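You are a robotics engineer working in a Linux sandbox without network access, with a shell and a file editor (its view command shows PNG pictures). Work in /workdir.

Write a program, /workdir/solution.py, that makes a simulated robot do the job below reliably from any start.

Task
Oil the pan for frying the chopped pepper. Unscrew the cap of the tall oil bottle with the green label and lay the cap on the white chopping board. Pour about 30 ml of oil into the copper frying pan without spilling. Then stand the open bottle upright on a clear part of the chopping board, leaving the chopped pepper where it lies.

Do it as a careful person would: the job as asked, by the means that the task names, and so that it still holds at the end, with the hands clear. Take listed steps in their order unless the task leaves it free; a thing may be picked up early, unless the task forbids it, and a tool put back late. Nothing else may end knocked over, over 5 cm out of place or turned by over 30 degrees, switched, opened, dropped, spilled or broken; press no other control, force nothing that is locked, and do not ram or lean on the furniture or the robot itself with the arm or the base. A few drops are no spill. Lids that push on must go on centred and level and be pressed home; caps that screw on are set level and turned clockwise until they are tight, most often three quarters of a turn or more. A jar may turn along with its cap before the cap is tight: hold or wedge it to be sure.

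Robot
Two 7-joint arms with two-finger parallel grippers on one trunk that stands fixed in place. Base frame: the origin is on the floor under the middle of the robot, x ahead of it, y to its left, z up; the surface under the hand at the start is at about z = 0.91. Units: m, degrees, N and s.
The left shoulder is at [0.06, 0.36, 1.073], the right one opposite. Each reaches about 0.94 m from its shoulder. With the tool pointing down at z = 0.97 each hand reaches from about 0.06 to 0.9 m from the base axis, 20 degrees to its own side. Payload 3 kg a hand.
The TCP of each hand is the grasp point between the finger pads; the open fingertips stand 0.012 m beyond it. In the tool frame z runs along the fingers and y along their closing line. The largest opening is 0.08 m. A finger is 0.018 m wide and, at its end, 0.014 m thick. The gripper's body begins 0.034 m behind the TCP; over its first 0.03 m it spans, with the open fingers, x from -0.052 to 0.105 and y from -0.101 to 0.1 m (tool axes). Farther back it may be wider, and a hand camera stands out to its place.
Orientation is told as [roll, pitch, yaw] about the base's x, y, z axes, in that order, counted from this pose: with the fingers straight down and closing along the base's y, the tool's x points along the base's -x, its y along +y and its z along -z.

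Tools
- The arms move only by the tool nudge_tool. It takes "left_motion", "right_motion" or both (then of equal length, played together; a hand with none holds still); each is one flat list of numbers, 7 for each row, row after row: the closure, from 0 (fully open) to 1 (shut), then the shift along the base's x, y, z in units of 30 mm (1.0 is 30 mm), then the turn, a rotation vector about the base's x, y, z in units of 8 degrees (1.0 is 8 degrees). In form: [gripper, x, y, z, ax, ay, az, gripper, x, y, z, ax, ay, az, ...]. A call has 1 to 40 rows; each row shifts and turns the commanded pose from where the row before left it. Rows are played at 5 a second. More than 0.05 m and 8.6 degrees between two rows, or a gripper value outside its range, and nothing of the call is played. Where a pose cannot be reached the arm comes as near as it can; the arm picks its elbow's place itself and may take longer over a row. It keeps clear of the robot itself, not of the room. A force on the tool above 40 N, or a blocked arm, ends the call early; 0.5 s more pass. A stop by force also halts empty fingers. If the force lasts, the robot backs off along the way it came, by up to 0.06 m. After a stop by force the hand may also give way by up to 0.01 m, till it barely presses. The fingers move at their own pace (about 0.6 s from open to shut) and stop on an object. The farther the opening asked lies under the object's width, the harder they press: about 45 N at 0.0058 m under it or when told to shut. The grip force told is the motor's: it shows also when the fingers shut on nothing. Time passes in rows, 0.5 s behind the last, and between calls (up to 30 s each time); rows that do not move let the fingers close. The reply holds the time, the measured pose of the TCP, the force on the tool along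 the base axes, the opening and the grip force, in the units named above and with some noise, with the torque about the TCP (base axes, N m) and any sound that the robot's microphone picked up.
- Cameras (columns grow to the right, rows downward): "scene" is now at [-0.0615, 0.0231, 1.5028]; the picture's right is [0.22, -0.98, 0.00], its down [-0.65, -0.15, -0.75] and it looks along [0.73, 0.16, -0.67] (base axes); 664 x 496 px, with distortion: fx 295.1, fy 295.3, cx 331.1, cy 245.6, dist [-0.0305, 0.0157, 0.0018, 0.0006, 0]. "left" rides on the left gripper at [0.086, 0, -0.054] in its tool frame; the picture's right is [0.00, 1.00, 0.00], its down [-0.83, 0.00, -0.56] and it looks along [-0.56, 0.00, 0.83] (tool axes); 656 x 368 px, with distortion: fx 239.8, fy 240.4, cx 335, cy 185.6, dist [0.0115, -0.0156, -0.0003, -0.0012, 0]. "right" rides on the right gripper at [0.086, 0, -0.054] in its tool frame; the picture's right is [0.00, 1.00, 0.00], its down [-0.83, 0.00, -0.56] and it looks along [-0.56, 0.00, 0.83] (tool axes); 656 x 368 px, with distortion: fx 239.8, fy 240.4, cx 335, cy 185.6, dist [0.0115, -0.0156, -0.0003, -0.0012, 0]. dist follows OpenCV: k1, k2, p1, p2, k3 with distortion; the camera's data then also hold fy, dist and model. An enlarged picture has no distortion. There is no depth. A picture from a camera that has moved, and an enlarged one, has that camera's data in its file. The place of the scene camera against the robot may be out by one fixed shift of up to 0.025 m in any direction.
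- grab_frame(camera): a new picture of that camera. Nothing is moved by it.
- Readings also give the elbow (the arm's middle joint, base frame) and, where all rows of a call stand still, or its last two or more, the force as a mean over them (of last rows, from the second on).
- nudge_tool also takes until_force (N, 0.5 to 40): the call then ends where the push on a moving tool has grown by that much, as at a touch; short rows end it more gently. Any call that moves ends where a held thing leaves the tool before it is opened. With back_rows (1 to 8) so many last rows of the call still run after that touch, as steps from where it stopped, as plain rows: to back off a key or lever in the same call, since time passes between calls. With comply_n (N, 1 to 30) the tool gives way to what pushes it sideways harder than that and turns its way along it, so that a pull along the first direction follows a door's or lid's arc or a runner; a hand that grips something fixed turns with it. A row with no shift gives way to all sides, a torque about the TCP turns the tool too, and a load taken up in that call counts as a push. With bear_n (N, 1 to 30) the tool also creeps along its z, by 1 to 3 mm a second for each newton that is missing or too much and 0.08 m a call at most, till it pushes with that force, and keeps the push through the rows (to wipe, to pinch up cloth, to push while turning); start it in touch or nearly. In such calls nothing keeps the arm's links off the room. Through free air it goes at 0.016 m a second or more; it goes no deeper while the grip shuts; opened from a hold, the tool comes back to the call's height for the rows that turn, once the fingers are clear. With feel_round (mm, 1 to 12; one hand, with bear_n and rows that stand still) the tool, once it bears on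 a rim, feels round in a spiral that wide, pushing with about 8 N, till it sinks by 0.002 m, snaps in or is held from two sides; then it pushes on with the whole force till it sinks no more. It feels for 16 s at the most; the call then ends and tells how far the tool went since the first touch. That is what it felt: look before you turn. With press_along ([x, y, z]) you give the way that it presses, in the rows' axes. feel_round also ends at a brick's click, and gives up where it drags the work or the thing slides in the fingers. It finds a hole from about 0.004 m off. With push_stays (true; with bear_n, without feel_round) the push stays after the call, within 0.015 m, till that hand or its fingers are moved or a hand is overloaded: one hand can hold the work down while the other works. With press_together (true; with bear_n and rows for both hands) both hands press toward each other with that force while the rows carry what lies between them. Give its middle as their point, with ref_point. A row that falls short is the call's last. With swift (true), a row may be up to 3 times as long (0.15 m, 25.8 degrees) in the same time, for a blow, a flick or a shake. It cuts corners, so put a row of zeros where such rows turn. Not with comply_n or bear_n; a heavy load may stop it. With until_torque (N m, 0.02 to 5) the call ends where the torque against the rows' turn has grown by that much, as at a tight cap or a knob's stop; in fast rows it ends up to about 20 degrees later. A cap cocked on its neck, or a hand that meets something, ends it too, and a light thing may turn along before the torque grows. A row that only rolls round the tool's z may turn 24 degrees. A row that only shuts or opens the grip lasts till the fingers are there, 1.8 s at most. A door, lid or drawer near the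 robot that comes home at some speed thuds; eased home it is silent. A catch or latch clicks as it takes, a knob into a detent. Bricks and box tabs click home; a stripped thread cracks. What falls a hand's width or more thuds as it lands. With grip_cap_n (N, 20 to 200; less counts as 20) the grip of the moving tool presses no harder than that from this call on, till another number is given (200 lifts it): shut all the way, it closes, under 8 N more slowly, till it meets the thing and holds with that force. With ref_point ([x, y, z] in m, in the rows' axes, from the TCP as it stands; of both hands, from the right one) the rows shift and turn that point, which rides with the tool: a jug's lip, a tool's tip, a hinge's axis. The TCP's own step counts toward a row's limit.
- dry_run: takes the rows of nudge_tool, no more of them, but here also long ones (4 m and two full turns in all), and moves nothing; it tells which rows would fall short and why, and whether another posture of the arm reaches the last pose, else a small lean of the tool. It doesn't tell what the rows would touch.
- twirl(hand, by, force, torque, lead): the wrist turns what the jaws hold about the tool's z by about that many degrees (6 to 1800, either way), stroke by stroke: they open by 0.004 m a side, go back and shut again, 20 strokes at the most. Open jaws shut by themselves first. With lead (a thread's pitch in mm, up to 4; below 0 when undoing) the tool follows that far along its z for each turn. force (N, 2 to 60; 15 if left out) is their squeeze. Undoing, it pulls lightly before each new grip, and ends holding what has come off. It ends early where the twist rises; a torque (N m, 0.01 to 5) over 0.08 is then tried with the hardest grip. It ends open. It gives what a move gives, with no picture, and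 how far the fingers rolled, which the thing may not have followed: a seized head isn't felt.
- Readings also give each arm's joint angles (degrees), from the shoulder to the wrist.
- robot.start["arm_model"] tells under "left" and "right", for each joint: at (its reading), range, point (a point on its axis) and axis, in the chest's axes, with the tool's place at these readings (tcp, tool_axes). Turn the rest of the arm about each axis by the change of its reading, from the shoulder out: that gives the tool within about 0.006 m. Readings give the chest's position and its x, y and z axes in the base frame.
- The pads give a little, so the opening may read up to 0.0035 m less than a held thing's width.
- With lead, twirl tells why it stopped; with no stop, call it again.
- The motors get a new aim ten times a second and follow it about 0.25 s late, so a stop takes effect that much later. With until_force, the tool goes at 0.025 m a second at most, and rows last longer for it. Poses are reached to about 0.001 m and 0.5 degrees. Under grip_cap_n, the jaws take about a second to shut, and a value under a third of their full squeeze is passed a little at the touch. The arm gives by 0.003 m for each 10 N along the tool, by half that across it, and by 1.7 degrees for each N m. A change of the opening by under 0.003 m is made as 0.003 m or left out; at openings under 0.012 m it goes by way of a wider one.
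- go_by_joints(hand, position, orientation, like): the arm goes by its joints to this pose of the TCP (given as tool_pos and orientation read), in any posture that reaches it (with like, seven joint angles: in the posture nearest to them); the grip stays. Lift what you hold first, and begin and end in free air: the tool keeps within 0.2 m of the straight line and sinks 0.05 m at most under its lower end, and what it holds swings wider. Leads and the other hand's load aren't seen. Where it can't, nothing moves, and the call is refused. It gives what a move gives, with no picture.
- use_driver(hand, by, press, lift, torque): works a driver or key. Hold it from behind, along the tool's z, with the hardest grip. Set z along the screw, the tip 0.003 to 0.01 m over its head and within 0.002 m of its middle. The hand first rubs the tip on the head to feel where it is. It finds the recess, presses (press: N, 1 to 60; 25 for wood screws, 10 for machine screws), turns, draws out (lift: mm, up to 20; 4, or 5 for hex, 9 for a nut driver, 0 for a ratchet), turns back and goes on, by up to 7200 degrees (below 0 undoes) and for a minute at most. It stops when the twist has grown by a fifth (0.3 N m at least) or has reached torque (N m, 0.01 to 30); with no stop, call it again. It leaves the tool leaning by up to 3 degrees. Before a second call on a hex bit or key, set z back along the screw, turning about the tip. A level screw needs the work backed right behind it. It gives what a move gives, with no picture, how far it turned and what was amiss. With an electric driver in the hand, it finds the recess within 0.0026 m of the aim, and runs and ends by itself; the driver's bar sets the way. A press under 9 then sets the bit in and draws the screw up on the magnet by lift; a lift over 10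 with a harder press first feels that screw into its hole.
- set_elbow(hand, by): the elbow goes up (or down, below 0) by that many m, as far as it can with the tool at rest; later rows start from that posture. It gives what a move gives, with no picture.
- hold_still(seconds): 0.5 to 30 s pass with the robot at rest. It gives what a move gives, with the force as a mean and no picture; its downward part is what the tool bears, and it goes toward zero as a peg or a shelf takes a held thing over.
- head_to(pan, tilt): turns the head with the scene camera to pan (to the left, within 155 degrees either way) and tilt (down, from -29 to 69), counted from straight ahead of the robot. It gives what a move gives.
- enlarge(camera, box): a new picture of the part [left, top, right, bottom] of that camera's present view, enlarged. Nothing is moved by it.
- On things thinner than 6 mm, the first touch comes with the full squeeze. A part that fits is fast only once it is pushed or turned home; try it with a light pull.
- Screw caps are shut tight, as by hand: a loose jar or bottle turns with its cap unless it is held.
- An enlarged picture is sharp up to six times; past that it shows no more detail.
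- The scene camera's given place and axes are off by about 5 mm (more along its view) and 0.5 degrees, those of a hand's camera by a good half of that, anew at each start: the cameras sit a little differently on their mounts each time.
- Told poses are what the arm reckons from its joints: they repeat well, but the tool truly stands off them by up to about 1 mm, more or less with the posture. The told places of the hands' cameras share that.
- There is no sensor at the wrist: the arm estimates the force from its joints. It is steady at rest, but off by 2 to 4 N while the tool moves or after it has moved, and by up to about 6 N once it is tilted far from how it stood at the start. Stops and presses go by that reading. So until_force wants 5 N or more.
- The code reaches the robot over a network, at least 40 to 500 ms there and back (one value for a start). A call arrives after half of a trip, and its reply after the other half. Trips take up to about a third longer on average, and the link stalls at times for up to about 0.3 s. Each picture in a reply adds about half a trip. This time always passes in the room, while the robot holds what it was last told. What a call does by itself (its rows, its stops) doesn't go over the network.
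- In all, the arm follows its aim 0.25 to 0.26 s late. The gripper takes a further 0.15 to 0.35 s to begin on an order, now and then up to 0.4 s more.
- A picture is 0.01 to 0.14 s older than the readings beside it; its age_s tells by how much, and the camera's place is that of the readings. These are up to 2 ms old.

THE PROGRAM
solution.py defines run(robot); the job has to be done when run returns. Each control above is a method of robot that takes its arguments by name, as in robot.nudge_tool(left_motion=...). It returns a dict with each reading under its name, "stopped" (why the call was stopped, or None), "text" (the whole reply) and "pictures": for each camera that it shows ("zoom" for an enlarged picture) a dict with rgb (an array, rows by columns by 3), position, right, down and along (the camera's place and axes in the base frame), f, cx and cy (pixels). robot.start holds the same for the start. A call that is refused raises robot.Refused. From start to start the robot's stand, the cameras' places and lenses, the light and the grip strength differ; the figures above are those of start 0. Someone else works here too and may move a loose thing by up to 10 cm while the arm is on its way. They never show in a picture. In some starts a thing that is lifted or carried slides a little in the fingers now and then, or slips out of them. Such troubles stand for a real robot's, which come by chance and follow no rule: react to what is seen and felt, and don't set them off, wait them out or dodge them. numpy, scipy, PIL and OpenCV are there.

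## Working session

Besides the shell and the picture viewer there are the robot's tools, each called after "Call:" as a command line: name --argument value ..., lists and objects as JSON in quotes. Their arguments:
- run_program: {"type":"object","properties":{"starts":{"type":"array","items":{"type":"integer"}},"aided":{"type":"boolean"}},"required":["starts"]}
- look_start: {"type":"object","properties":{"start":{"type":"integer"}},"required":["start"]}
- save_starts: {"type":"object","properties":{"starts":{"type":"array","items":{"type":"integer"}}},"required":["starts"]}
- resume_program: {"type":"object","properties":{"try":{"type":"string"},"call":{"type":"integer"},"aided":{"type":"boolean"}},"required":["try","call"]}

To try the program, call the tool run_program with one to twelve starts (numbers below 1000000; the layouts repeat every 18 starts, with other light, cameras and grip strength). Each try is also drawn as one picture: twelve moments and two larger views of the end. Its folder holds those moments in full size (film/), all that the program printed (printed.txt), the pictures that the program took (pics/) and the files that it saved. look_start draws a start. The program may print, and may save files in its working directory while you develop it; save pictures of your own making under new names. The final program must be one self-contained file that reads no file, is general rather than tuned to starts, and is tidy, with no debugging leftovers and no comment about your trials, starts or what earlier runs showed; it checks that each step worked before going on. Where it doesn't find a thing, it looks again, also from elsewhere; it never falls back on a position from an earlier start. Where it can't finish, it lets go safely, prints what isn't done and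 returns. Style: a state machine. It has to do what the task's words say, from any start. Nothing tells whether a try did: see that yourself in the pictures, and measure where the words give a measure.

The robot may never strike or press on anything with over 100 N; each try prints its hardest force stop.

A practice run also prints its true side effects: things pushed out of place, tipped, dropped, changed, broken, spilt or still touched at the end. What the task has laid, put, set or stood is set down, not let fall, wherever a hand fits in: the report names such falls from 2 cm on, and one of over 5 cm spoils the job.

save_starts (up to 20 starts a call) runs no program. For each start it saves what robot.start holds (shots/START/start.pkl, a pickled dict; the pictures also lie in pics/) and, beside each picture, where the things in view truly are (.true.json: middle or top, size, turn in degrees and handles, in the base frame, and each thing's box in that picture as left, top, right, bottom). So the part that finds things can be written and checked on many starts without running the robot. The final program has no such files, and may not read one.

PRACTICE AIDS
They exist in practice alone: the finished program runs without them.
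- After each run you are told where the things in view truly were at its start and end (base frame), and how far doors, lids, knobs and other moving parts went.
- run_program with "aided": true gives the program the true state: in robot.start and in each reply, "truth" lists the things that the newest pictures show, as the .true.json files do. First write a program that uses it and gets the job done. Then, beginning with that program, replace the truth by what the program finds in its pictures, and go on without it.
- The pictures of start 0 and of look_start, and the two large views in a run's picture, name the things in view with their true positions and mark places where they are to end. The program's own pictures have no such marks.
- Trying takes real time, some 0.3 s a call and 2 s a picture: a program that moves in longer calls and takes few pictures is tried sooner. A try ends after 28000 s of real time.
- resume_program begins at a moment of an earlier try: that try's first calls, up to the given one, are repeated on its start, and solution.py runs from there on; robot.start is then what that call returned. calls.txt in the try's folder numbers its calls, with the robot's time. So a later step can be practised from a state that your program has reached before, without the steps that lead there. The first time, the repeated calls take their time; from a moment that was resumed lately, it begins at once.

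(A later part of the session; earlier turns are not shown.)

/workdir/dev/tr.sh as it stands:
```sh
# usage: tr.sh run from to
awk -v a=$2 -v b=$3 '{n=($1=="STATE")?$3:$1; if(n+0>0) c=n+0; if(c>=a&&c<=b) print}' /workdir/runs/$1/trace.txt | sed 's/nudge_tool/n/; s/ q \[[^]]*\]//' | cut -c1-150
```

Call:
run_program --starts '[26,33,35,36,37,38,39,40,41,42,43,44]'

```text
start 26: the program ran to its end; ended at 372 s after 295 calls; force stops 0; side effects: none; picture: runs/040_start26/film.png
truly, at the start (base frame, m): olive oil bottle middle [0.575, -0.15, 1.054], turned -90.0 degrees; frying pan middle [0.555, 0.347, 0.953], turned -90.0 degrees; chopping board top [0.86, -0.07, 0.919], turned -88.0 degrees; lid middle [0.575, -0.15, 1.191], turned -90.0 degrees
truly, at the end (base frame, m): olive oil bottle middle [0.779, -0.012, 1.063], turned -105.0 degrees; frying pan middle [0.555, 0.347, 0.953], turned -90.0 degrees; chopping board top [0.86, -0.07, 0.919], turned -88.0 degrees
truly, parts that move: top drawer unit drawer slides from 0 (shut) to 475 (open) mm: 0 at the start, 0 to 0 on the way, 0 at the end
at call 184 STAND_BOTTLE: the bottle is not seen well seated in the fingers.
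at call 242 STAND_BOTTLE: what the right hand holds did not land where it should.
Done: about 33 ml of oil are in the pan; cap and bottle are on the board.
91.2:3.4 91.2:8.8 91.2:13.4 91.2:17.9 91.2:21.7 91.2:25.0 79.1:33.4

start 33: the program ran to its end; ended at 278 s after 232 calls; force stops 0; side effects: none; picture: runs/040_start33/film.png
truly, at the start (base frame, m): olive oil bottle middle [0.575, -0.15, 1.054], turned -90.0 degrees; frying pan middle [0.555, 0.347, 0.953], turned -90.0 degrees; chopping board top [0.86, -0.07, 0.919], turned -88.0 degrees; lid middle [0.575, -0.15, 1.191], turned -90.0 degrees
truly, at the end (base frame, m): olive oil bottle middle [0.779, -0.032, 1.063], turned -106.0 degrees; frying pan middle [0.555, 0.347, 0.953], turned -90.0 degrees; chopping board top [0.86, -0.07, 0.919], turned -88.0 degrees
truly, parts that move: top drawer unit drawer slides from 0 (shut) to 475 (open) mm: 0 at the start, 0 to 0 on the way, 0 at the end
Done: about 31 ml of oil are in the pan; cap and bottle are on the board.
90.3:0.3 91.2:1.2 91.2:5.0 91.2:8.8 91.2:12.3 91.2:15.7 91.2:18.8 91.2:21.5 91.2:24.0 78.9:30.6

start 35: the program ran to its end; ended at 346 s after 258 calls; force stops 0; side effects: none; picture: runs/040_start35/film.png
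truly, at the start (base frame, m): olive oil bottle middle [0.575, -0.15, 1.054], turned -90.0 degrees; frying pan middle [0.555, 0.347, 0.953], turned -90.0 degrees; chopping board top [0.86, -0.07, 0.919], turned -88.0 degrees; lid middle [0.575, -0.15, 1.191], turned -90.0 degrees
truly, at the end (base frame, m): olive oil bottle middle [0.784, -0.012, 1.063], turned -105.0 degrees; frying pan middle [0.555, 0.347, 0.953], turned -90.0 degrees; chopping board top [0.86, -0.07, 0.919], turned -88.0 degrees
truly, parts that move: top drawer unit drawer slides from 0 (shut) to 475 (open) mm: 0 at the start, 0 to 0 on the way, 0 at the end; second drawer unit drawer slides from 0 (shut) to 475 (open) mm: 0 at the start, 0 to 0 on the way, 0 at the end
at call 30 UNSCREW_CAP: the bottle is not seen well seated in the fingers.
Done: about 30 ml of oil are in the pan; cap and bottle are on the board.
91.5:0.9 91.5:5.1 91.5:9.1 91.5:12.2 91.5:15.5 91.5:18.4 91.5:21.2 91.5:24.0 91.5:26.1 79.8:29.6

start 36: the program ran to its end; ended at 328 s after 224 calls; force stops 0; side effects: none; picture: runs/040_start36/film.png
truly, at the start (base frame, m): olive oil bottle middle [0.525, -0.15, 1.054], turned -90.0 degrees; frying pan middle [0.505, 0.347, 0.953], turned -90.0 degrees; chopping board top [0.81, -0.07, 0.919], turned -88.0 degrees; lid middle [0.525, -0.15, 1.191], turned -90.0 degrees
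truly, at the end (base frame, m): olive oil bottle middle [0.729, -0.023, 1.063], turned -104.0 degrees; frying pan middle [0.505, 0.347, 0.953], turned -90.0 degrees; chopping board top [0.81, -0.07, 0.919], turned -88.0 degrees
truly, parts that move: top drawer unit drawer slides from 0 (shut) to 475 (open) mm: 0 at the start, 0 to 0 on the way, 0 at the end; second drawer unit drawer slides from 0 (shut) to 475 (open) mm: 0 at the start, 0 to 0 on the way, 0 at the end
Done: about 30 ml of oil are in the pan; cap and bottle are on the board.
91.3:3.7 91.3:9.4 91.3:14.6 91.3:19.1 91.3:23.5 79.4:29.8

start 37: the program ran to its end; ended at 339 s after 217 calls; force stops 0; side effects: none; picture: runs/040_start37/film.png
truly, at the start (base frame, m): olive oil bottle middle [0.525, -0.1, 1.054], turned -90.0 degrees; frying pan middle [0.505, 0.397, 0.953], turned -90.0 degrees; chopping board top [0.81, -0.02, 0.919], turned -88.0 degrees; lid middle [0.525, -0.1, 1.191], turned -90.0 degrees
truly, at the end (base frame, m): olive oil bottle middle [0.734, 0.032, 1.063], turned -106.0 degrees; frying pan middle [0.505, 0.397, 0.953], turned -90.0 degrees; chopping board top [0.81, -0.02, 0.919], turned -88.0 degrees; front left burner cap middle [0.5, -0.598, 0.935], turned -90.0 degrees
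truly, parts that move: top drawer unit drawer slides from 0 (shut) to 475 (open) mm: 0 at the start, 0 to 0 on the way, 0 at the end; second drawer unit drawer slides from 0 (shut) to 475 (open) mm: 0 at the start, 0 to 0 on the way, 0 at the end
Done: about 31 ml of oil are in the pan; cap and bottle are on the board.
91.7:2.6 91.7:8.8 91.7:13.7 91.7:18.3 91.7:22.2 91.7:25.9 79.7:31.0

start 38: the program ran to its end; ended at 327 s after 228 calls; force stops 0; side effects: none; picture: runs/040_start38/film.png
truly, at the start (base frame, m): olive oil bottle middle [0.575, -0.15, 1.054], turned -90.0 degrees; frying pan middle [0.555, 0.347, 0.953], turned -90.0 degrees; chopping board top [0.86, -0.07, 0.919], turned -88.0 degrees; lid middle [0.575, -0.15, 1.191], turned -90.0 degrees
truly, at the end (base frame, m): olive oil bottle middle [0.784, -0.012, 1.063], turned -106.0 degrees; frying pan middle [0.555, 0.347, 0.953], turned -90.0 degrees; chopping board top [0.86, -0.07, 0.919], turned -88.0 degrees
truly, parts that move: top drawer unit drawer slides from 0 (shut) to 475 (open) mm: 0 at the start, 0 to 0 on the way, 0 at the end; second drawer unit drawer slides from 0 (shut) to 475 (open) mm: 0 at the start, 0 to 0 on the way, 0 at the end
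Done: about 32 ml of oil are in the pan; cap and bottle are on the board.
91.5:3.4 91.5:9.2 91.5:14.3 91.5:19.2 91.5:23.4 79.3:32.0

start 39: the program ran to its end; ended at 345 s after 299 calls; force stops 0; side effects: none; picture: runs/040_start39/film.png
truly, at the start (base frame, m): olive oil bottle middle [0.525, -0.15, 1.054], turned -90.0 degrees; frying pan middle [0.505, 0.347, 0.953], turned -90.0 degrees; chopping board top [0.81, -0.07, 0.919], turned -88.0 degrees; lid middle [0.525, -0.15, 1.191], turned -90.0 degrees
truly, at the end (base frame, m): olive oil bottle middle [0.735, -0.022, 1.063], turned -104.0 degrees; frying pan middle [0.505, 0.347, 0.953], turned -90.0 degrees; chopping board top [0.81, -0.07, 0.919], turned -88.0 degrees
truly, parts that move: top drawer unit drawer slides from 0 (shut) to 475 (open) mm: 0 at the start, 0 to 0 on the way, 0 at the end; second drawer unit drawer slides from 0 (shut) to 475 (open) mm: 0 at the start, 0 to 0 on the way, 0 at the end
at call 28 UNSCREW_CAP: the bottle is not seen well seated in the fingers.
at call 50 UNSCREW_CAP: the bottle is not seen well seated in the fingers.
at call 96 LAY_CAP: the left hand was stopped: stopped in row 7 (left hand): the held thing left the tool; the commanded pose is now the measured one.
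at call 101 LAY_CAP: the cap is not in the left hand.
Done: about 31 ml of oil are in the pan; cap and bottle are on the board.
91.9:4.5 91.9:8.8 91.9:12.5 91.9:16.3 91.9:19.7 91.9:22.9 79.8:31.1

start 40: the program ran to its end; ended at 279 s after 231 calls; force stops 0; side effects: none; picture: runs/040_start40/film.png
truly, at the start (base frame, m): olive oil bottle middle [0.525, -0.1, 1.054], turned -90.0 degrees; frying pan middle [0.505, 0.397, 0.953], turned -90.0 degrees; chopping board top [0.81, -0.02, 0.919], turned -88.0 degrees; lid middle [0.525, -0.1, 1.191], turned -90.0 degrees
truly, at the end (base frame, m): olive oil bottle middle [0.73, 0.041, 1.063], turned -106.0 degrees; frying pan middle [0.505, 0.397, 0.953], turned -90.0 degrees; chopping board top [0.81, -0.02, 0.919], turned -88.0 degrees; front left burner cap middle [0.5, -0.598, 0.935], turned -90.0 degrees
truly, parts that move: top drawer unit drawer slides from 0 (shut) to 475 (open) mm: 0 at the start, 0 to 0 on the way, 0 at the end
Done: about 29 ml of oil are in the pan; cap and bottle are on the board.
92.1:0.6 92.1:5.5 91.6:9.6 91.6:12.3 91.6:14.3 91.6:16.3 91.6:17.8 91.6:19.1 91.6:20.3 91.6:21.2 91.6:22.5 91.6:23.8 91.6:25.2 91.6:26.6 79.2:28.6

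start 41: the program ran to its end; ended at 307 s after 232 calls; force stops 0; side effects: none; picture: runs/040_start41/film.png
truly, at the start (base frame, m): olive oil bottle middle [0.575, -0.15, 1.054], turned -90.0 degrees; frying pan middle [0.555, 0.347, 0.953], turned -90.0 degrees; chopping board top [0.86, -0.07, 0.919], turned -88.0 degrees; lid middle [0.575, -0.15, 1.191], turned -90.0 degrees
truly, at the end (base frame, m): olive oil bottle middle [0.78, -0.027, 1.063], turned -106.0 degrees; frying pan middle [0.555, 0.347, 0.953], turned -90.0 degrees; chopping board top [0.86, -0.07, 0.919], turned -88.0 degrees
truly, parts that move: top drawer unit drawer slides from 0 (shut) to 475 (open) mm: 0 at the start, 0 to 0 on the way, 0 at the end
Done: about 30 ml of oil are in the pan; cap and bottle are on the board.
91.8:0.4 91.8:5.4 91.8:9.6 91.8:13.7 91.8:17.4 91.8:20.6 91.8:23.8 79.9:30.1

start 42: the program ran to its end; ended at 344 s after 277 calls; force stops 0; side effects: none; picture: runs/040_start42/film.png
truly, at the start (base frame, m): olive oil bottle middle [0.525, -0.15, 1.054], turned -90.0 degrees; frying pan middle [0.505, 0.347, 0.953], turned -90.0 degrees; chopping board top [0.81, -0.07, 0.919], turned -88.0 degrees; lid middle [0.525, -0.15, 1.191], turned -90.0 degrees
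truly, at the end (base frame, m): olive oil bottle middle [0.731, -0.016, 1.063], turned -106.0 degrees; frying pan middle [0.505, 0.347, 0.953], turned -90.0 degrees; chopping board top [0.81, -0.07, 0.919], turned -88.0 degrees
truly, parts that move: top drawer unit drawer slides from 0 (shut) to 475 (open) mm: 0 at the start, 0 to 0 on the way, 0 at the end; second drawer unit drawer slides from 0 (shut) to 475 (open) mm: 0 at the start, 0 to 0 on the way, 0 at the end
at call 212 STAND_BOTTLE: the bottle is not seen well seated in the fingers.
Done: about 30 ml of oil are in the pan; cap and bottle are on the board.
93.0:1.8 93.0:6.6 93.0:11.2 93.0:15.3 93.0:18.9 93.0:22.2 93.0:25.3 81.1:30.1

start 43: the program ran to its end; ended at 311 s after 211 calls; force stops 0; side effects: none; picture: runs/040_start43/film.png
truly, at the start (base frame, m): olive oil bottle middle [0.525, -0.1, 1.054], turned -90.0 degrees; frying pan middle [0.505, 0.397, 0.953], turned -90.0 degrees; chopping board top [0.81, -0.02, 0.919], turned -88.0 degrees; lid middle [0.525, -0.1, 1.191], turned -90.0 degrees
truly, at the end (base frame, m): olive oil bottle middle [0.731, 0.034, 1.063], turned -106.0 degrees; frying pan middle [0.505, 0.397, 0.953], turned -90.0 degrees; chopping board top [0.81, -0.02, 0.919], turned -88.0 degrees; front left burner cap middle [0.5, -0.598, 0.935], turned -90.0 degrees
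truly, parts that move: top drawer unit drawer slides from 0 (shut) to 475 (open) mm: 0 at the start, 0 to 0 on the way, 0 at the end
Done: about 31 ml of oil are in the pan; cap and bottle are on the board.
91.1:3.6 91.1:10.0 91.1:15.4 91.1:20.3 91.1:24.7 78.8:30.7

start 44: the program ran to its end; ended at 292 s after 234 calls; force stops 0; side effects: none; picture: runs/040_start44/film.png
truly, at the start (base frame, m): olive oil bottle middle [0.575, -0.15, 1.054], turned -90.0 degrees; frying pan middle [0.555, 0.347, 0.953], turned -90.0 degrees; chopping board top [0.86, -0.07, 0.919], turned -88.0 degrees; lid middle [0.575, -0.15, 1.191], turned -90.0 degrees
truly, at the end (base frame, m): olive oil bottle middle [0.778, -0.017, 1.063], turned -106.0 degrees; frying pan middle [0.555, 0.347, 0.953], turned -90.0 degrees; chopping board top [0.86, -0.07, 0.919], turned -88.0 degrees
truly, parts that move: top drawer unit drawer slides from 0 (shut) to 475 (open) mm: 0 at the start, 0 to 0 on the way, 0 at the end; second drawer unit drawer slides from 0 (shut) to 475 (open) mm: 0 at the start, 0 to 0 on the way, 0 at the end
Done: about 31 ml of oil are in the pan; cap and bottle are on the board.
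91.3:1.1 91.2:5.2 91.2:9.0 91.2:12.5 91.2:15.6 91.2:18.3 91.2:21.1 91.2:23.8 91.2:26.2 79.5:31.1
```

```bash
cd /workdir; sh dev/tr.sh 040_start39 88 124 | grep -v "fit_hold" | cut -c1-128; echo =======; sh dev/tr.sh 040_start26 234 262 | cut -c1-128
```

```text
88 n 129.7 l [0.4903, -0.1214, 1.2411] [-0.8, 0.5, 50.3] F [-0.7, 1.1, -1.1] w 0.0318 
STATE lay_cap 88
89 n 130.7 l [0.4895, -0.1195, 1.2694] [-0.8, 0.5, 50.3] F [-1.5, 0.7, -1.6] w 0.0318 
    90 fit_board -> ([ 0.8   -0.047  0.919], 1.658) s0.51
91 n 134.6 l [0.6205, 0.0725, 1.2695] [0.0, -10.2, -24.6] F [-1.2, 1.0, -1.2] w 0.0318 
    92 fit_board -> ([ 0.809 -0.05   0.919], 2.206) s0.73
    92 clearance -> (arr, arr) s0.73
93 n 137.2 l [0.6902, 0.088, 1.1361] [-0.1, -9.8, -23.5] F [-0.4, 0.3, -0.5] w 0.0318 
94 n 139.2 l [0.7094, 0.08, 1.018] [-0.1, -9.8, -23.5] F [-0.1, 2.1, 0.1] w 0.0318 
    95 clearance -> (arr, arr) s0.73
96 n 141.1 l [0.7237, 0.0741, 0.9631] [0.2, -10.0, -23.1] F [-0.7, 2.2, -1.2] w 0.0277 stopped in row 7 (left hand): the held th
SETBACK the left hand was stopped: stopped in row 7 (left hand): the held thing left the tool; the commanded pose is now the mea
STATE recover 96
STATE lay_cap 97
98 n 143.7 l [0.7071, 0.0801, 1.0815] [0.2, -10.1, -23.1] F [0.5, 0.7, -0.6] w 0.0 
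99 n 146.1 l [0.6853, 0.0909, 1.2698] [0.2, -10.1, -23.1] F [0.6, 1.2, -1.0] w 0.0 
100 n 147.1 l [0.6294, 0.0701, 1.2695] [0.2, -10.0, -24.8] F [-0.7, 0.6, -1.7] w 0.0 
    101 fit_board -> ([ 0.808 -0.051  0.919], 2.582) s0.75
SETBACK the cap is not in the left hand
STATE recover 101
STATE find_cap 102
103 n 149.5 l [0.629, 0.0698, 1.2699] [0.1, -9.9, -24.8] F [-0.9, 0.3, -1.5] w 0.0798 
104 n 150.3 l [0.6282, 0.0687, 1.2699] [0.1, -9.9, -25.4] F [-0.8, 0.6, -1.0] w 0.0798 
    105 fit_board -> ([ 0.807 -0.05   0.919], 2.515) s0.74
    106 fit_cap -> None s0.74
    106 fit_cap -> [0.719 0.073 0.93 ] s0.68
107 n 153.0 l [0.7184, 0.0731, 1.1398] [-0.2, -0.2, -23.6] F [-0.5, 1.6, -0.5] w 0.0798 
108 n 155.2 l [0.7195, 0.0736, 0.9883] [-0.1, 0.1, -23.1] F [-0.1, -0.3, -0.7] w 0.0798 
    109 fit_cap -> [0.717 0.074 0.939] s0.70
110 n 156.2 l [0.7171, 0.0736, 0.9799] [0.3, 0.3, -23.6] F [-0.2, -0.1, -0.4] w 0.0798 
111 n 159.2 l [0.7167, 0.075, 0.9345] [-0.1, 0.1, -23.6] F [-0.9, -0.2, 0.7] w 0.0798 
112 n 163.0 l [0.7172, 0.0746, 0.934] [-0.1, 0.0, -23.6] F [-0.8, -0.2, -0.9] w 0.0319 
113 n 165.2 l [0.717, 0.0749, 0.9691] [-0.1, 0.0, -23.6] F [0.1, 2.0, -0.9] w 0.0319 
STATE lay_cap 113
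114 n 167.6 l [0.7174, 0.0751, 1.0885] [-0.1, -0.1, -23.6] F [-0.6, -0.3, -0.9] w 0.0319 
115 n 170.1 l [0.6827, 0.0896, 1.2705] [-0.1, -0.1, -23.6] F [-0.8, 0.7, 0.5] w 0.0318 
116 n 171.4 l [0.6277, 0.0698, 1.2699] [-0.1, -9.9, -24.7] F [-0.8, 2.4, 0.4] w 0.0318 
    117 fit_board -> ([ 0.808 -0.051  0.919], 2.524) s0.74
    117 clearance -> (arr, arr) s0.74
118 n 174.0 l [0.6869, 0.0905, 1.1358] [0.2, -10.1, -23.8] F [-0.5, 2.0, -0.8] w 0.0318 
119 n 176.0 l [0.7064, 0.0825, 1.0169] [-0.2, -10.2, -23.2] F [-2.3, 2.1, -0.4] w 0.0318 
    120 clearance -> (arr, arr) s0.74
121 n 178.3 l [0.7221, 0.0755, 0.955] [-0.2, -10.2, -23.2] F [0.6, 0.6, -0.1] w 0.0318 
122 n 181.1 l [0.7223, 0.0753, 0.9377] [0.3, -9.9, -23.3] F [-0.7, 0.7, -0.3] w 0.0318 stopped in row 11 (left hand): the force 
    123 cap_offset -> -0.001 s0.74
124 n 183.2 l [0.7224, 0.0753, 0.9377] [0.3, -9.9, -23.3] F [-0.7, 0.7, -0.3] w 0.0598 
=======
    234 fit_board -> ([ 0.853 -0.052  0.919], 1.980) s0.49
235 n 294.5 r [0.7776, -0.018, 1.0483] [-130.8, 90.0, 124.5] F [2.9, 3.5, -7.8] w 0.0615 
    236 fit_hold -> (0.111, 0.002, 0.118) s0.74
237 n 297.1 r [0.7779, -0.0178, 1.0397] [-167.0, 89.9, 88.3] F [4.0, 3.3, -5.1] w 0.0615 stopped in row 7 (right hand): the forc
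238 n 298.2 r [0.7778, -0.0173, 1.0435] [-121.3, 90.0, 134.0] F [3.4, 2.2, -7.7] w 0.0615 
239 n 300.2 r [0.7777, -0.0169, 1.0398] [139.9, 89.8, 35.3] F [3.6, 2.4, -6.6] w 0.0615 stopped in row 7 (right hand): the force
240 n 301.2 r [0.7778, -0.0174, 1.0424] [133.7, 90.0, 29.0] F [4.2, 2.5, -6.4] w 0.0615 
241 n 303.2 r [0.7778, -0.0175, 1.0397] [137.0, 89.8, 32.3] F [2.8, 2.0, -5.4] w 0.0615 stopped in row 7 (right hand): the force
242 n 304.3 r [0.7779, -0.0175, 1.0431] [136.6, 89.9, 31.9] F [4.1, 1.8, -6.7] w 0.0615 
SETBACK what the right hand holds did not land where it should
STATE recover 242
    243 fit_hold -> (0.117, 0.002, 0.141) s0.72
STATE stand_bottle 243
244 n 306.6 r [0.7468, -0.0256, 1.0436] [140.6, 89.9, 35.9] F [3.5, 4.1, -6.8] w 0.0615 
    245 fit_hold -> (0.117, 0.002, 0.097) s0.72
246 n 309.0 r [0.7162, -0.0346, 1.0432] [118.0, 90.0, 13.3] F [4.1, 2.5, -6.3] w 0.0615 
    247 fit_hold -> (0.118, 0.003, 0.180) s0.73
248 n 311.3 r [0.6854, -0.0433, 1.0436] [120.0, 90.0, 15.2] F [2.7, 2.2, -7.0] w 0.0615 
    249 fit_hold -> (0.118, 0.003, 0.131) s0.73
250 n 313.6 r [0.6551, -0.0512, 1.0435] [66.0, 90.0, -39.0] F [4.7, 2.3, -7.2] w 0.0615 
    251 fit_hold -> (0.118, 0.003, 0.216) s0.74
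252 n 315.9 r [0.625, -0.0593, 1.0435] [64.7, 90.0, -40.2] F [3.3, 3.4, -8.2] w 0.0615 
    253 fit_hold -> (0.119, 0.004, 0.304) s0.74
254 n 318.2 r [0.5938, -0.068, 1.0447] [58.3, 90.0, -46.6] F [3.9, 2.9, -7.1] w 0.0615 
    255 fit_hold -> (0.119, 0.004, 0.248) s0.74
256 n 320.6 r [0.5635, -0.0765, 1.0442] [50.3, 90.0, -54.5] F [4.1, 2.6, -8.2] w 0.0615 
    257 fit_hold -> (0.120, 0.004, 0.283) s0.75
258 n 322.9 r [0.532, -0.0868, 1.048] [-165.1, 89.7, 90.0] F [2.6, 2.3, -9.3] w 0.0615 
    259 fit_hold -> (0.120, 0.005, 0.165) s0.76
260 n 324.4 l [0.6724, 0.0757, 1.2701] [0.0, -10.2, -24.8] F [0.0, 0.0, -0.7] w 0.0795 
    261 fit_board -> ([ 0.853 -0.05   0.919], 1.860) s0.73
    261 clearance -> (arr, arr) s0.73
262 n 325.9 r [0.5314, -0.0869, 1.0564] [-160.5, 89.7, 94.0] F [2.1, 3.8, -7.7] w 0.0615 
```

View /workdir/runs/040_start39/film.png

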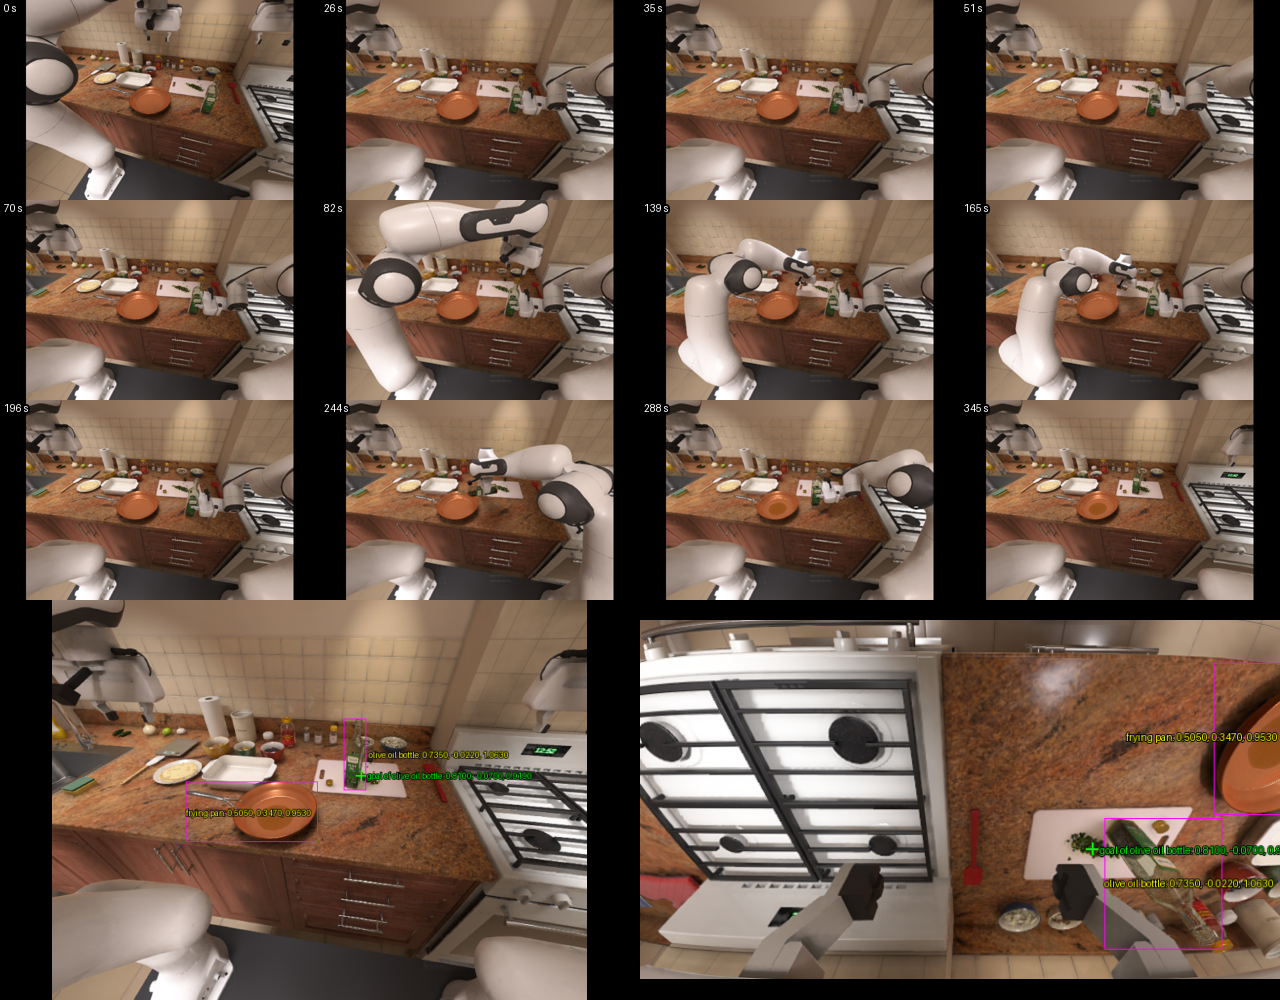

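```bash
cd /workdir; ls; ls dev; cat dev/build.sh; wc -l dev/p*.py
```

```text
dev
pics
runs
shots
solution.py
start0
aided1.py
build.sh
geo.py
kin.py
lev3.py
level.py
lib0.py
mont.py
p1_see.py
p2_do.py
p3_dbg.py
side2.py
t_all.py
t_clear.py
t_col.py
t_hold.py
t_lab.py
t_see.py
t_shift.py
t_shift2.py
t_shift3.py
t_shift4.py
t_shift5.py
tr.sh
x_big.py
x_cal.py
x_cal2.py
x_cal3.py
x_cal4.py
x_find.py
x_res.py
x_side.py
cd /workdir
if [ "$1" = final ]; then cat dev/p1_see.py dev/p2_do.py > solution.py; else cat dev/p1_see.py dev/p2_do.py dev/p3_dbg.py $2 > solution.py; fi
python3 -m py_compile solution.py && rm -rf __pycache__
  370 dev/p1_see.py
  641 dev/p2_do.py
   58 dev/p3_dbg.py
 1069 total
```

```bash
cd /workdir; cat dev/p1_see.py
```

```text
"""Oil the pan: unscrew the bottle, lay the cap on the board, pour 30 ml, stand the bottle on the board.

The right hand holds the bottle from the side, the left hand works the cap and looks at the board.
The scene camera follows the bottle by its label and gauges the oil by the size of the puddle.
"""
import itertools
from collections import Counter, namedtuple
from enum import Enum

import cv2
import numpy as np
from scipy import ndimage, optimize
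from scipy.spatial.transform import Rotation

# Sizes of the things, in m. Heights on the bottle count from its foot.
COUNTER_Z = 0.91
BOTTLE_HALF = 0.031
LABEL_HALF, LABEL_SPAN = 0.026, (0.031, 0.165)
PLAQUE_HALF, PLAQUE_SPAN = 0.0225, (0.127, 0.157)
CAP_RADIUS, CAP_HEIGHT, CAP_TOP, SEAL_HEIGHT = 0.014, 0.020, 0.291, 0.005
PAN_RADIUS, PAN_FLOOR_RADIUS = 0.153, 0.104
PAN_RIM_Z, PAN_FLOOR_Z = COUNTER_Z + 0.048, COUNTER_Z + 0.005
BOARD_HALF, BOARD_Z = np.array([0.135, 0.2]), COUNTER_Z + 0.009
OIL_FILM = 0.0023

# What is asked for, and how the work is done.
OIL_ML, OIL_SHORT_ML, LEAST_TRICKLE_ML = 30.0, 3.0, 12.0
FLOW_LAG_S = 2.9
GRIP_HEIGHT, GRIP_GAP = 0.115, 0.005
POUR_FACING, STAND_FACING = 115.0, 75.0
CLEAR_Z = COUNTER_Z + 0.36
SHOULDER = {"left": np.array([0.06, 0.36, 1.073]), "right": np.array([0.06, -0.36, 1.073])}
PARK = {"left": np.array([0.36, 0.5, 1.33]), "right": np.array([0.42, -0.42, 1.33])}
HEAD_POSES = [(8, 40), (-20, 40), (35, 40), (8, 55), (8, 25)]
WORK_CENTRE, WORK_HALF = np.array([0.65, 0.05]), 0.65
UP = np.array([0.0, 0.0, 1.0])


# ---------------------------------------------------------------- geometry

def heading(degrees):
    return np.array([np.cos(np.radians(degrees)), np.sin(np.radians(degrees)), 0.0])


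def azimuth(vector):
    return float(np.degrees(np.arctan2(vector[1], vector[0])))


def at_height(point, z):
    return np.array([point[0], point[1], z])


def apart(a, b):
    """Distance in the horizontal plane; a may hold many points."""
    return np.linalg.norm(np.asarray(a)[..., :2] - np.asarray(b)[:2], axis=-1)


def turn(axis, degrees):
    return Rotation.from_rotvec(np.asarray(axis, float) * degrees, degrees=True).as_matrix()


def side_axes(facing, tilt=0.0):
    """Axes of the bottle and of the hand round it: x up the bottle, z along the fingers, label toward -y."""
    ahead = heading(facing)
    return np.column_stack([UP, np.cross(ahead, UP), ahead]) @ turn([0, -1, 0], tilt)


def down_axes(yaw, lean=0.0):
    """Axes of a hand that points down, or leans outward from there."""
    return turn(UP, yaw) @ turn([0, -1, 0], lean) @ np.diag([-1.0, 1.0, -1.0])


# ---------------------------------------------------------------- pictures

def project(pic, points):
    offset = np.asarray(points) - pic["position"]
    depth = np.maximum(offset @ pic["along"], 1e-3)
    x, y = offset @ pic["right"] / depth, offset @ pic["down"] / depth
    if pic.get("dist") is not None:
        k1, k2, p1, p2, k3 = pic["dist"]
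        r2 = np.minimum(x * x + y * y, 3.0)
        gain = 1 + r2 * (k1 + r2 * (k2 + r2 * k3))
        x, y = (x * gain + 2 * p1 * x * y + p2 * (r2 + 2 * x * x),
                y * gain + 2 * p2 * x * y + p1 * (r2 + 2 * y * y))
    return np.stack([pic["cx"] + pic["f"] * x, pic["cy"] + pic.get("fy", pic["f"]) * y], -1)


def sample(pic, layer, points):
    """Values of a layer of the picture at points in the room; zero outside the picture."""
    pixels = project(pic, points)
    return ndimage.map_coordinates(layer, [pixels[..., 1], pixels[..., 0]], order=1)


def plan_grid(centre, half, step, z):
    """A level square grid of points; its rows run along x and its columns along y."""
    span = np.arange(-round(half / step), round(half / step) + 1) * step
    x, y = np.meshgrid(centre[0] + span, centre[1] + span, indexing="ij")
    return np.stack([x, y, np.full_like(x, z)], -1)


def log_colours(pic, blur=0.8):
    smooth = cv2.GaussianBlur(pic["rgb"].astype(np.float32), (0, 0), blur)
    return cv2.split(np.log(smooth + 4))


def ramp(values, low, high):
    return np.clip((values - low) / (high - low), 0, 1)


def greenness(pic):
    red, green, blue = log_colours(pic)
    return ramp(green - red, -0.05, 0.30) * ramp(green - blue, 0.05, 0.25)


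def goldness(pic):
    red, green, blue = log_colours(pic)
    return ramp(1.6 * green - 0.6 * red - blue, 0.35, 0.75) * ramp(red - green, -0.05, 0.10)


def whiteness(pic):
    red, green, blue = log_colours(pic)
    return ramp(blue - red, -0.62, -0.38) * ramp(blue - min(np.median(green), 4.6), -0.35, 0.05)


def correlation(values, pattern):
    """How well the last axis of values follows the pattern, from -1 to 1."""
    pattern = (pattern - pattern.mean()) / pattern.std()
    return values @ pattern / len(pattern) / (values.std(-1) + 0.05)


def climb(score, start, steps):
    """The nearest maximum of score, and its value."""
    steps = np.asarray(steps, float)
    simplex = np.vstack([np.zeros(len(steps)), np.eye(len(steps))])
    best = optimize.minimize(lambda k: -score(start + k * steps), simplex[0], method="Nelder-Mead",
                             options={"initial_simplex": simplex, "xatol": 0.02, "fatol": 1e-4})
    return start + best.x * steps, -best.fun


def best_climb(score, starts, steps):
    return max((climb(score, start, steps) for start in starts), key=lambda fit: fit[1])


def peak(scores):
    return np.unravel_index(np.argmax(scores), scores.shape)


# ---------------------------------------------------------------- the bottle

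def label_pattern(step, margin):
    """Points on and round the label, in the bottle's axes, and which of them are green."""
    side, up = np.meshgrid(np.arange(-LABEL_HALF - margin + step / 2, LABEL_HALF + margin, step),
                           np.arange(LABEL_SPAN[0] - margin + step / 2, LABEL_SPAN[1] + margin, step))
    sheet = (abs(side) < LABEL_HALF) & (up > LABEL_SPAN[0]) & (up < LABEL_SPAN[1])
    plaque = (abs(side) < PLAQUE_HALF) & (up > PLAQUE_SPAN[0]) & (up < PLAQUE_SPAN[1])
    lettering = (abs(side) < 0.02) & (up > 0.085) & (up < 0.121)
    points = np.stack([up, np.full_like(up, -BOTTLE_HALF), side], -1)
    return points[~lettering], (sheet & ~plaque)[~lettering].astype(float)


ROUGH_LABEL, FINE_LABEL = label_pattern(0.0087, 0.0174), label_pattern(0.002, 0.006)


def label_match(pic, green, foot, axes, pattern=FINE_LABEL):
    """How well the picture shows the label of a bottle in this pose; foot may hold many places."""
    points, is_green = pattern
    return correlation(sample(pic, green, np.asarray(foot)[..., None, :] + points @ axes.T), is_green)


def spot_bottle(pic):
    """Rough foot of the standing bottle anywhere on the counter, or None."""
    green = greenness(pic)
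    feet = plan_grid(WORK_CENTRE, WORK_HALF, 0.008, COUNTER_Z).reshape(-1, 3)
    feet = feet[sample(pic, green, feet + [-BOTTLE_HALF, 0, 0.075]) > 0.3]
    if not len(feet):
        return None
    scores = label_match(pic, green, feet, side_axes(90), ROUGH_LABEL)
    return feet[np.argmax(scores)] if scores.max() > 0.3 else None


def fit_standing_bottle(pic, near, facings):
    """Foot and facing of the bottle that stands near a place, or None."""
    green = greenness(pic)
    feet = plan_grid(near, 0.036, 0.004, near[2]).reshape(-1, 3)
    scores = np.array([label_match(pic, green, feet, side_axes(f), ROUGH_LABEL) for f in facings])
    starts = [np.r_[feet[np.argmax(row), :2], f] for row, f in zip(scores, facings)]
    best, score = best_climb(lambda q: label_match(pic, green, at_height(q, near[2]), side_axes(q[2])), starts,
                             [0.003, 0.003, 4])
    return (at_height(best, near[2]), best[2]) if score > 0.5 else None


class Hold(namedtuple("Hold", "height gap lean")):
    """How the bottle sits in the fingers: the TCP's height on it, its axis beyond the TCP, its lean outward."""

    def bottle_pose(self, tool_position, tool_axes):
        axes = tool_axes @ turn([0, -1, 0], self.lean)
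        return tool_position + axes @ [-self.height, 0, self.gap], axes

    def tool_pose(self, foot, axes):
        return foot - axes @ [-self.height, 0, self.gap], axes @ turn([0, 1, 0], self.lean)


def fit_hold(pic, tool_pose, last):
    """How the bottle now sits in the fingers, or None if its label is not there."""
    green = greenness(pic)
    seats = np.array(list(itertools.product(np.arange(0.07, 0.23, 0.005), [0], np.arange(-0.013, 0.036, 0.006))))

    def rough(lean):
        axes = tool_pose[1] @ turn([0, -1, 0], lean)
        scores = label_match(pic, green, tool_pose[0] + (seats * [-1, 0, 1]) @ axes.T, axes, ROUGH_LABEL)
        return scores.max(), *seats[np.argmax(scores), ::2], lean

    def fine(start):
        return climb(lambda q: label_match(pic, green, *Hold(*q).bottle_pose(*tool_pose)), np.array(start),
                     [0.003, 0.002, 2])

    near, near_score = fine(last)
    far, far_score = fine(max(map(rough, range(-40, 41, 5)))[1:])
    if max(near_score, far_score) < 0.3:
        return None
    return Hold(*(far if far_score > near_score + 0.04 else near))


# ---------------------------------------------------------------- the cap

RING = np.array([heading(degrees) for degrees in range(0, 360, 10)])


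def cap_match(pic, gold, top, radius=CAP_RADIUS, height=CAP_HEIGHT, offsets=(0.0005, 0.001, 0.002, 0.003)):
    """How well the picture shows the outline of an upright cap; top may hold many places."""
    lower_rim = ((pic["position"] - top) @ RING.T > 0)[..., None] * UP
    offsets = np.r_[-np.array(offsets), offsets]
    points = np.concatenate([top[..., None, :] + RING * (radius + offset) - height * lower_rim
                             for offset in offsets], -2)
    return correlation(sample(pic, gold, points), np.repeat(offsets < 0, len(RING)).astype(float))


def fit_cap(pic, near, reach):
    """Middle of the top of the upright gold cap within reach of a place and at its height, or None."""
    gold = goldness(pic)
    tops = plan_grid(near, reach, 0.003, near[2]).reshape(-1, 3)
    tops = tops[sample(pic, gold, tops) > 0.2]
    if not len(tops):
        return None
    rough = tops[np.argmax(cap_match(pic, gold, tops, offsets=(0.003, 0.006, 0.01)))]
    best, score = climb(lambda q: cap_match(pic, gold, at_height(q, near[2]), q[2], q[3]),
                        np.r_[rough[:2], CAP_RADIUS, CAP_HEIGHT], [0.002, 0.002, -0.001, 0.002])
    return at_height(best, near[2]) if score > 0.5 and abs(best[2] - CAP_RADIUS) < 0.004 else None


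def fit_camera_shift(pic, foot, seen_foot, facing):
    """What to add to the camera's place so that it shows label and cap over the bottle's known foot."""
    green, gold = greenness(pic), goldness(pic)
    ray = seen_foot + 0.14 * UP - pic["position"]
    basis = np.column_stack([pic["right"], pic["down"], ray / np.linalg.norm(ray)])

    def match(q):
        place = seen_foot + basis @ q[:3]
        return (label_match(pic, green, place, side_axes(q[3]))
                + cap_match(pic, gold, place + CAP_TOP * UP, height=CAP_HEIGHT + SEAL_HEIGHT))

    starts = [np.r_[0.0, 0.0, depth, facing] for depth in np.linspace(-0.075, 0.05, 6)]
    best, _ = best_climb(match, starts, [0.002, 0.002, 0.01, 2])
    return foot - (seen_foot + basis @ best[:3])


def cap_offset(pic, position, axes):
    """How far the cap between the fingers stands to one side of the TCP."""
    sideways = np.arange(-0.04, 0.04, 0.001)
    gold = sample(pic, goldness(pic), position + np.outer(sideways, axes[:, 1]))
    return sideways @ gold / (gold.sum() + 1e-6)


# ---------------------------------------------------------------- the pan and the oil in it

def fit_pan(pic, near, reach):
    """Middle of the pan's rim: a circle of its size, bright and orange inside, or None."""
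    step = 0.002
    grid = plan_grid(near, reach + PAN_RADIUS + 0.01, step, PAN_RIM_Z)
    red, _, blue = log_colours(pic)
    seen = sample(pic, np.ones_like(red), grid) > 0.99
    plan = cv2.GaussianBlur(sample(pic, 2 * red - blue, grid), (0, 0), 1.0)
    slopes = np.gradient(plan) * ndimage.binary_erosion(seen, iterations=5)
    slopes = slopes / (np.hypot(*slopes) + 0.02)
    kernel = plan_grid((0, 0), PAN_RADIUS + 0.01, step, 0)
    radius = np.maximum(apart(kernel, (0, 0)), step)
    rim = np.exp(-0.5 * ((radius - PAN_RADIUS) / 0.002) ** 2)
    scores = sum(cv2.filter2D(slopes[i].astype(float), -1, -kernel[..., i] / radius * rim / rim.sum(),
                              borderType=cv2.BORDER_CONSTANT) for i in (0, 1))
    orange = cv2.blur(sample(pic, red - blue, grid), (90, 90))
    scores[(orange < 0.6) | (apart(grid, near) > reach)] = 0
    return grid[peak(scores)] if scores.max() > 0.25 else None


class Gauge:
    """Oil in the pan: it lies as a film of even depth, and takes the blue out of the copper under it."""
    STEP = 0.001

    def __init__(self, dry_pic, pan):
        self.grid = plan_grid((0, 0), PAN_FLOOR_RADIUS, self.STEP, PAN_FLOOR_Z)
        radius = apart(self.grid, (0, 0))
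        self.floor = radius < PAN_FLOOR_RADIUS - 0.004
        self.edge = self.floor & (radius > PAN_FLOOR_RADIUS - 0.014)
        self.middle = radius < 0.045
        self.dry = self.yellowness(dry_pic, pan)

    def yellowness(self, pic, pan):
        red, _, blue = log_colours(pic, 1.5)
        return sample(pic, red - blue, self.grid + at_height(pan, 0))

    def puddle(self, wet):
        wet = cv2.morphologyEx((wet & self.floor).astype(np.uint8), cv2.MORPH_OPEN, np.ones((7, 7), np.uint8))
        parts, _ = ndimage.label(ndimage.binary_fill_holes(wet))
        return np.isin(parts, parts[self.middle]) & (parts > 0)

    def millilitres(self, pic, pan):
        change = self.yellowness(pic, pan) - self.dry
        change -= np.clip(np.median(change[self.edge]), -0.1, 0.1)
        core = self.puddle(change > 0.2)
        if not core.any():
            return 0.0
        area = self.puddle(change > np.median(change[core]) / 2).sum() * self.STEP ** 2
        return float(area * OIL_FILM * 1e6)


# ---------------------------------------------------------------- the board

class Board(namedtuple("Board", "centre yaw")):
    """Where the chopping board lies."""

    def inset(self, points):
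        """How far points lie inside the board's edge."""
        local = (points - self.centre) @ turn(UP, self.yaw)
        return (BOARD_HALF - abs(local[..., :2])).min(-1)


def fit_board(pic, near, reach):
    """A white rectangle of the board's size within reach of a place, or None."""
    step = 0.005
    grid = plan_grid(near, reach + 0.26, step, BOARD_Z)
    white = whiteness(pic)
    plan = sample(pic, white, grid)
    kernel = plan_grid((0, 0), 0.26, step, 0)
    fits = []
    for yaw in range(-90, 90, 4):
        inset = Board(np.zeros(3), yaw).inset(kernel)
        inside, outside = (inset > 0) & (inset < 0.04), (inset < 0) & (inset > -0.02)
        scores = cv2.filter2D(plan, -1, inside / inside.sum() - outside / outside.sum(),
                              borderType=cv2.BORDER_CONSTANT)
        scores[apart(grid, near) > reach] = 0
        fits.append((scores.max(), *grid[peak(scores)][:2], yaw))
    score, *rough = max(fits)
    if score < 0.45:
        return None
    points = plan_grid((0, 0), 0.21, 0.003, 0).reshape(-1, 3)
    inset = Board(np.zeros(3), 0).inset(points)
    points, inside = points[abs(inset) < 0.008], (inset[abs(inset) < 0.008] > 0).astype(float)
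    best, _ = climb(lambda q: correlation(sample(pic, white, at_height(q, BOARD_Z) + points @ turn(UP, q[2]).T),
                                          inside), np.array(rough), [0.004, 0.004, 2])
    return Board(at_height(best, BOARD_Z), best[2])


def clearance(pic, centre, half):
    """Points at the board's height, and for each the distance to the nearest that is not bare and white."""
    step = 0.0015
    grid = plan_grid(centre, half, step, BOARD_Z)
    blue = sample(pic, log_colours(pic)[2], grid)
    specks = cv2.morphologyEx(blue, cv2.MORPH_BLACKHAT, np.ones((9, 9), np.uint8)) > 0.3
    bare = (sample(pic, whiteness(pic), grid) > 0.3) & ~specks
    return grid, ndimage.distance_transform_edt(np.pad(bare, 1))[1:-1, 1:-1] * step
```

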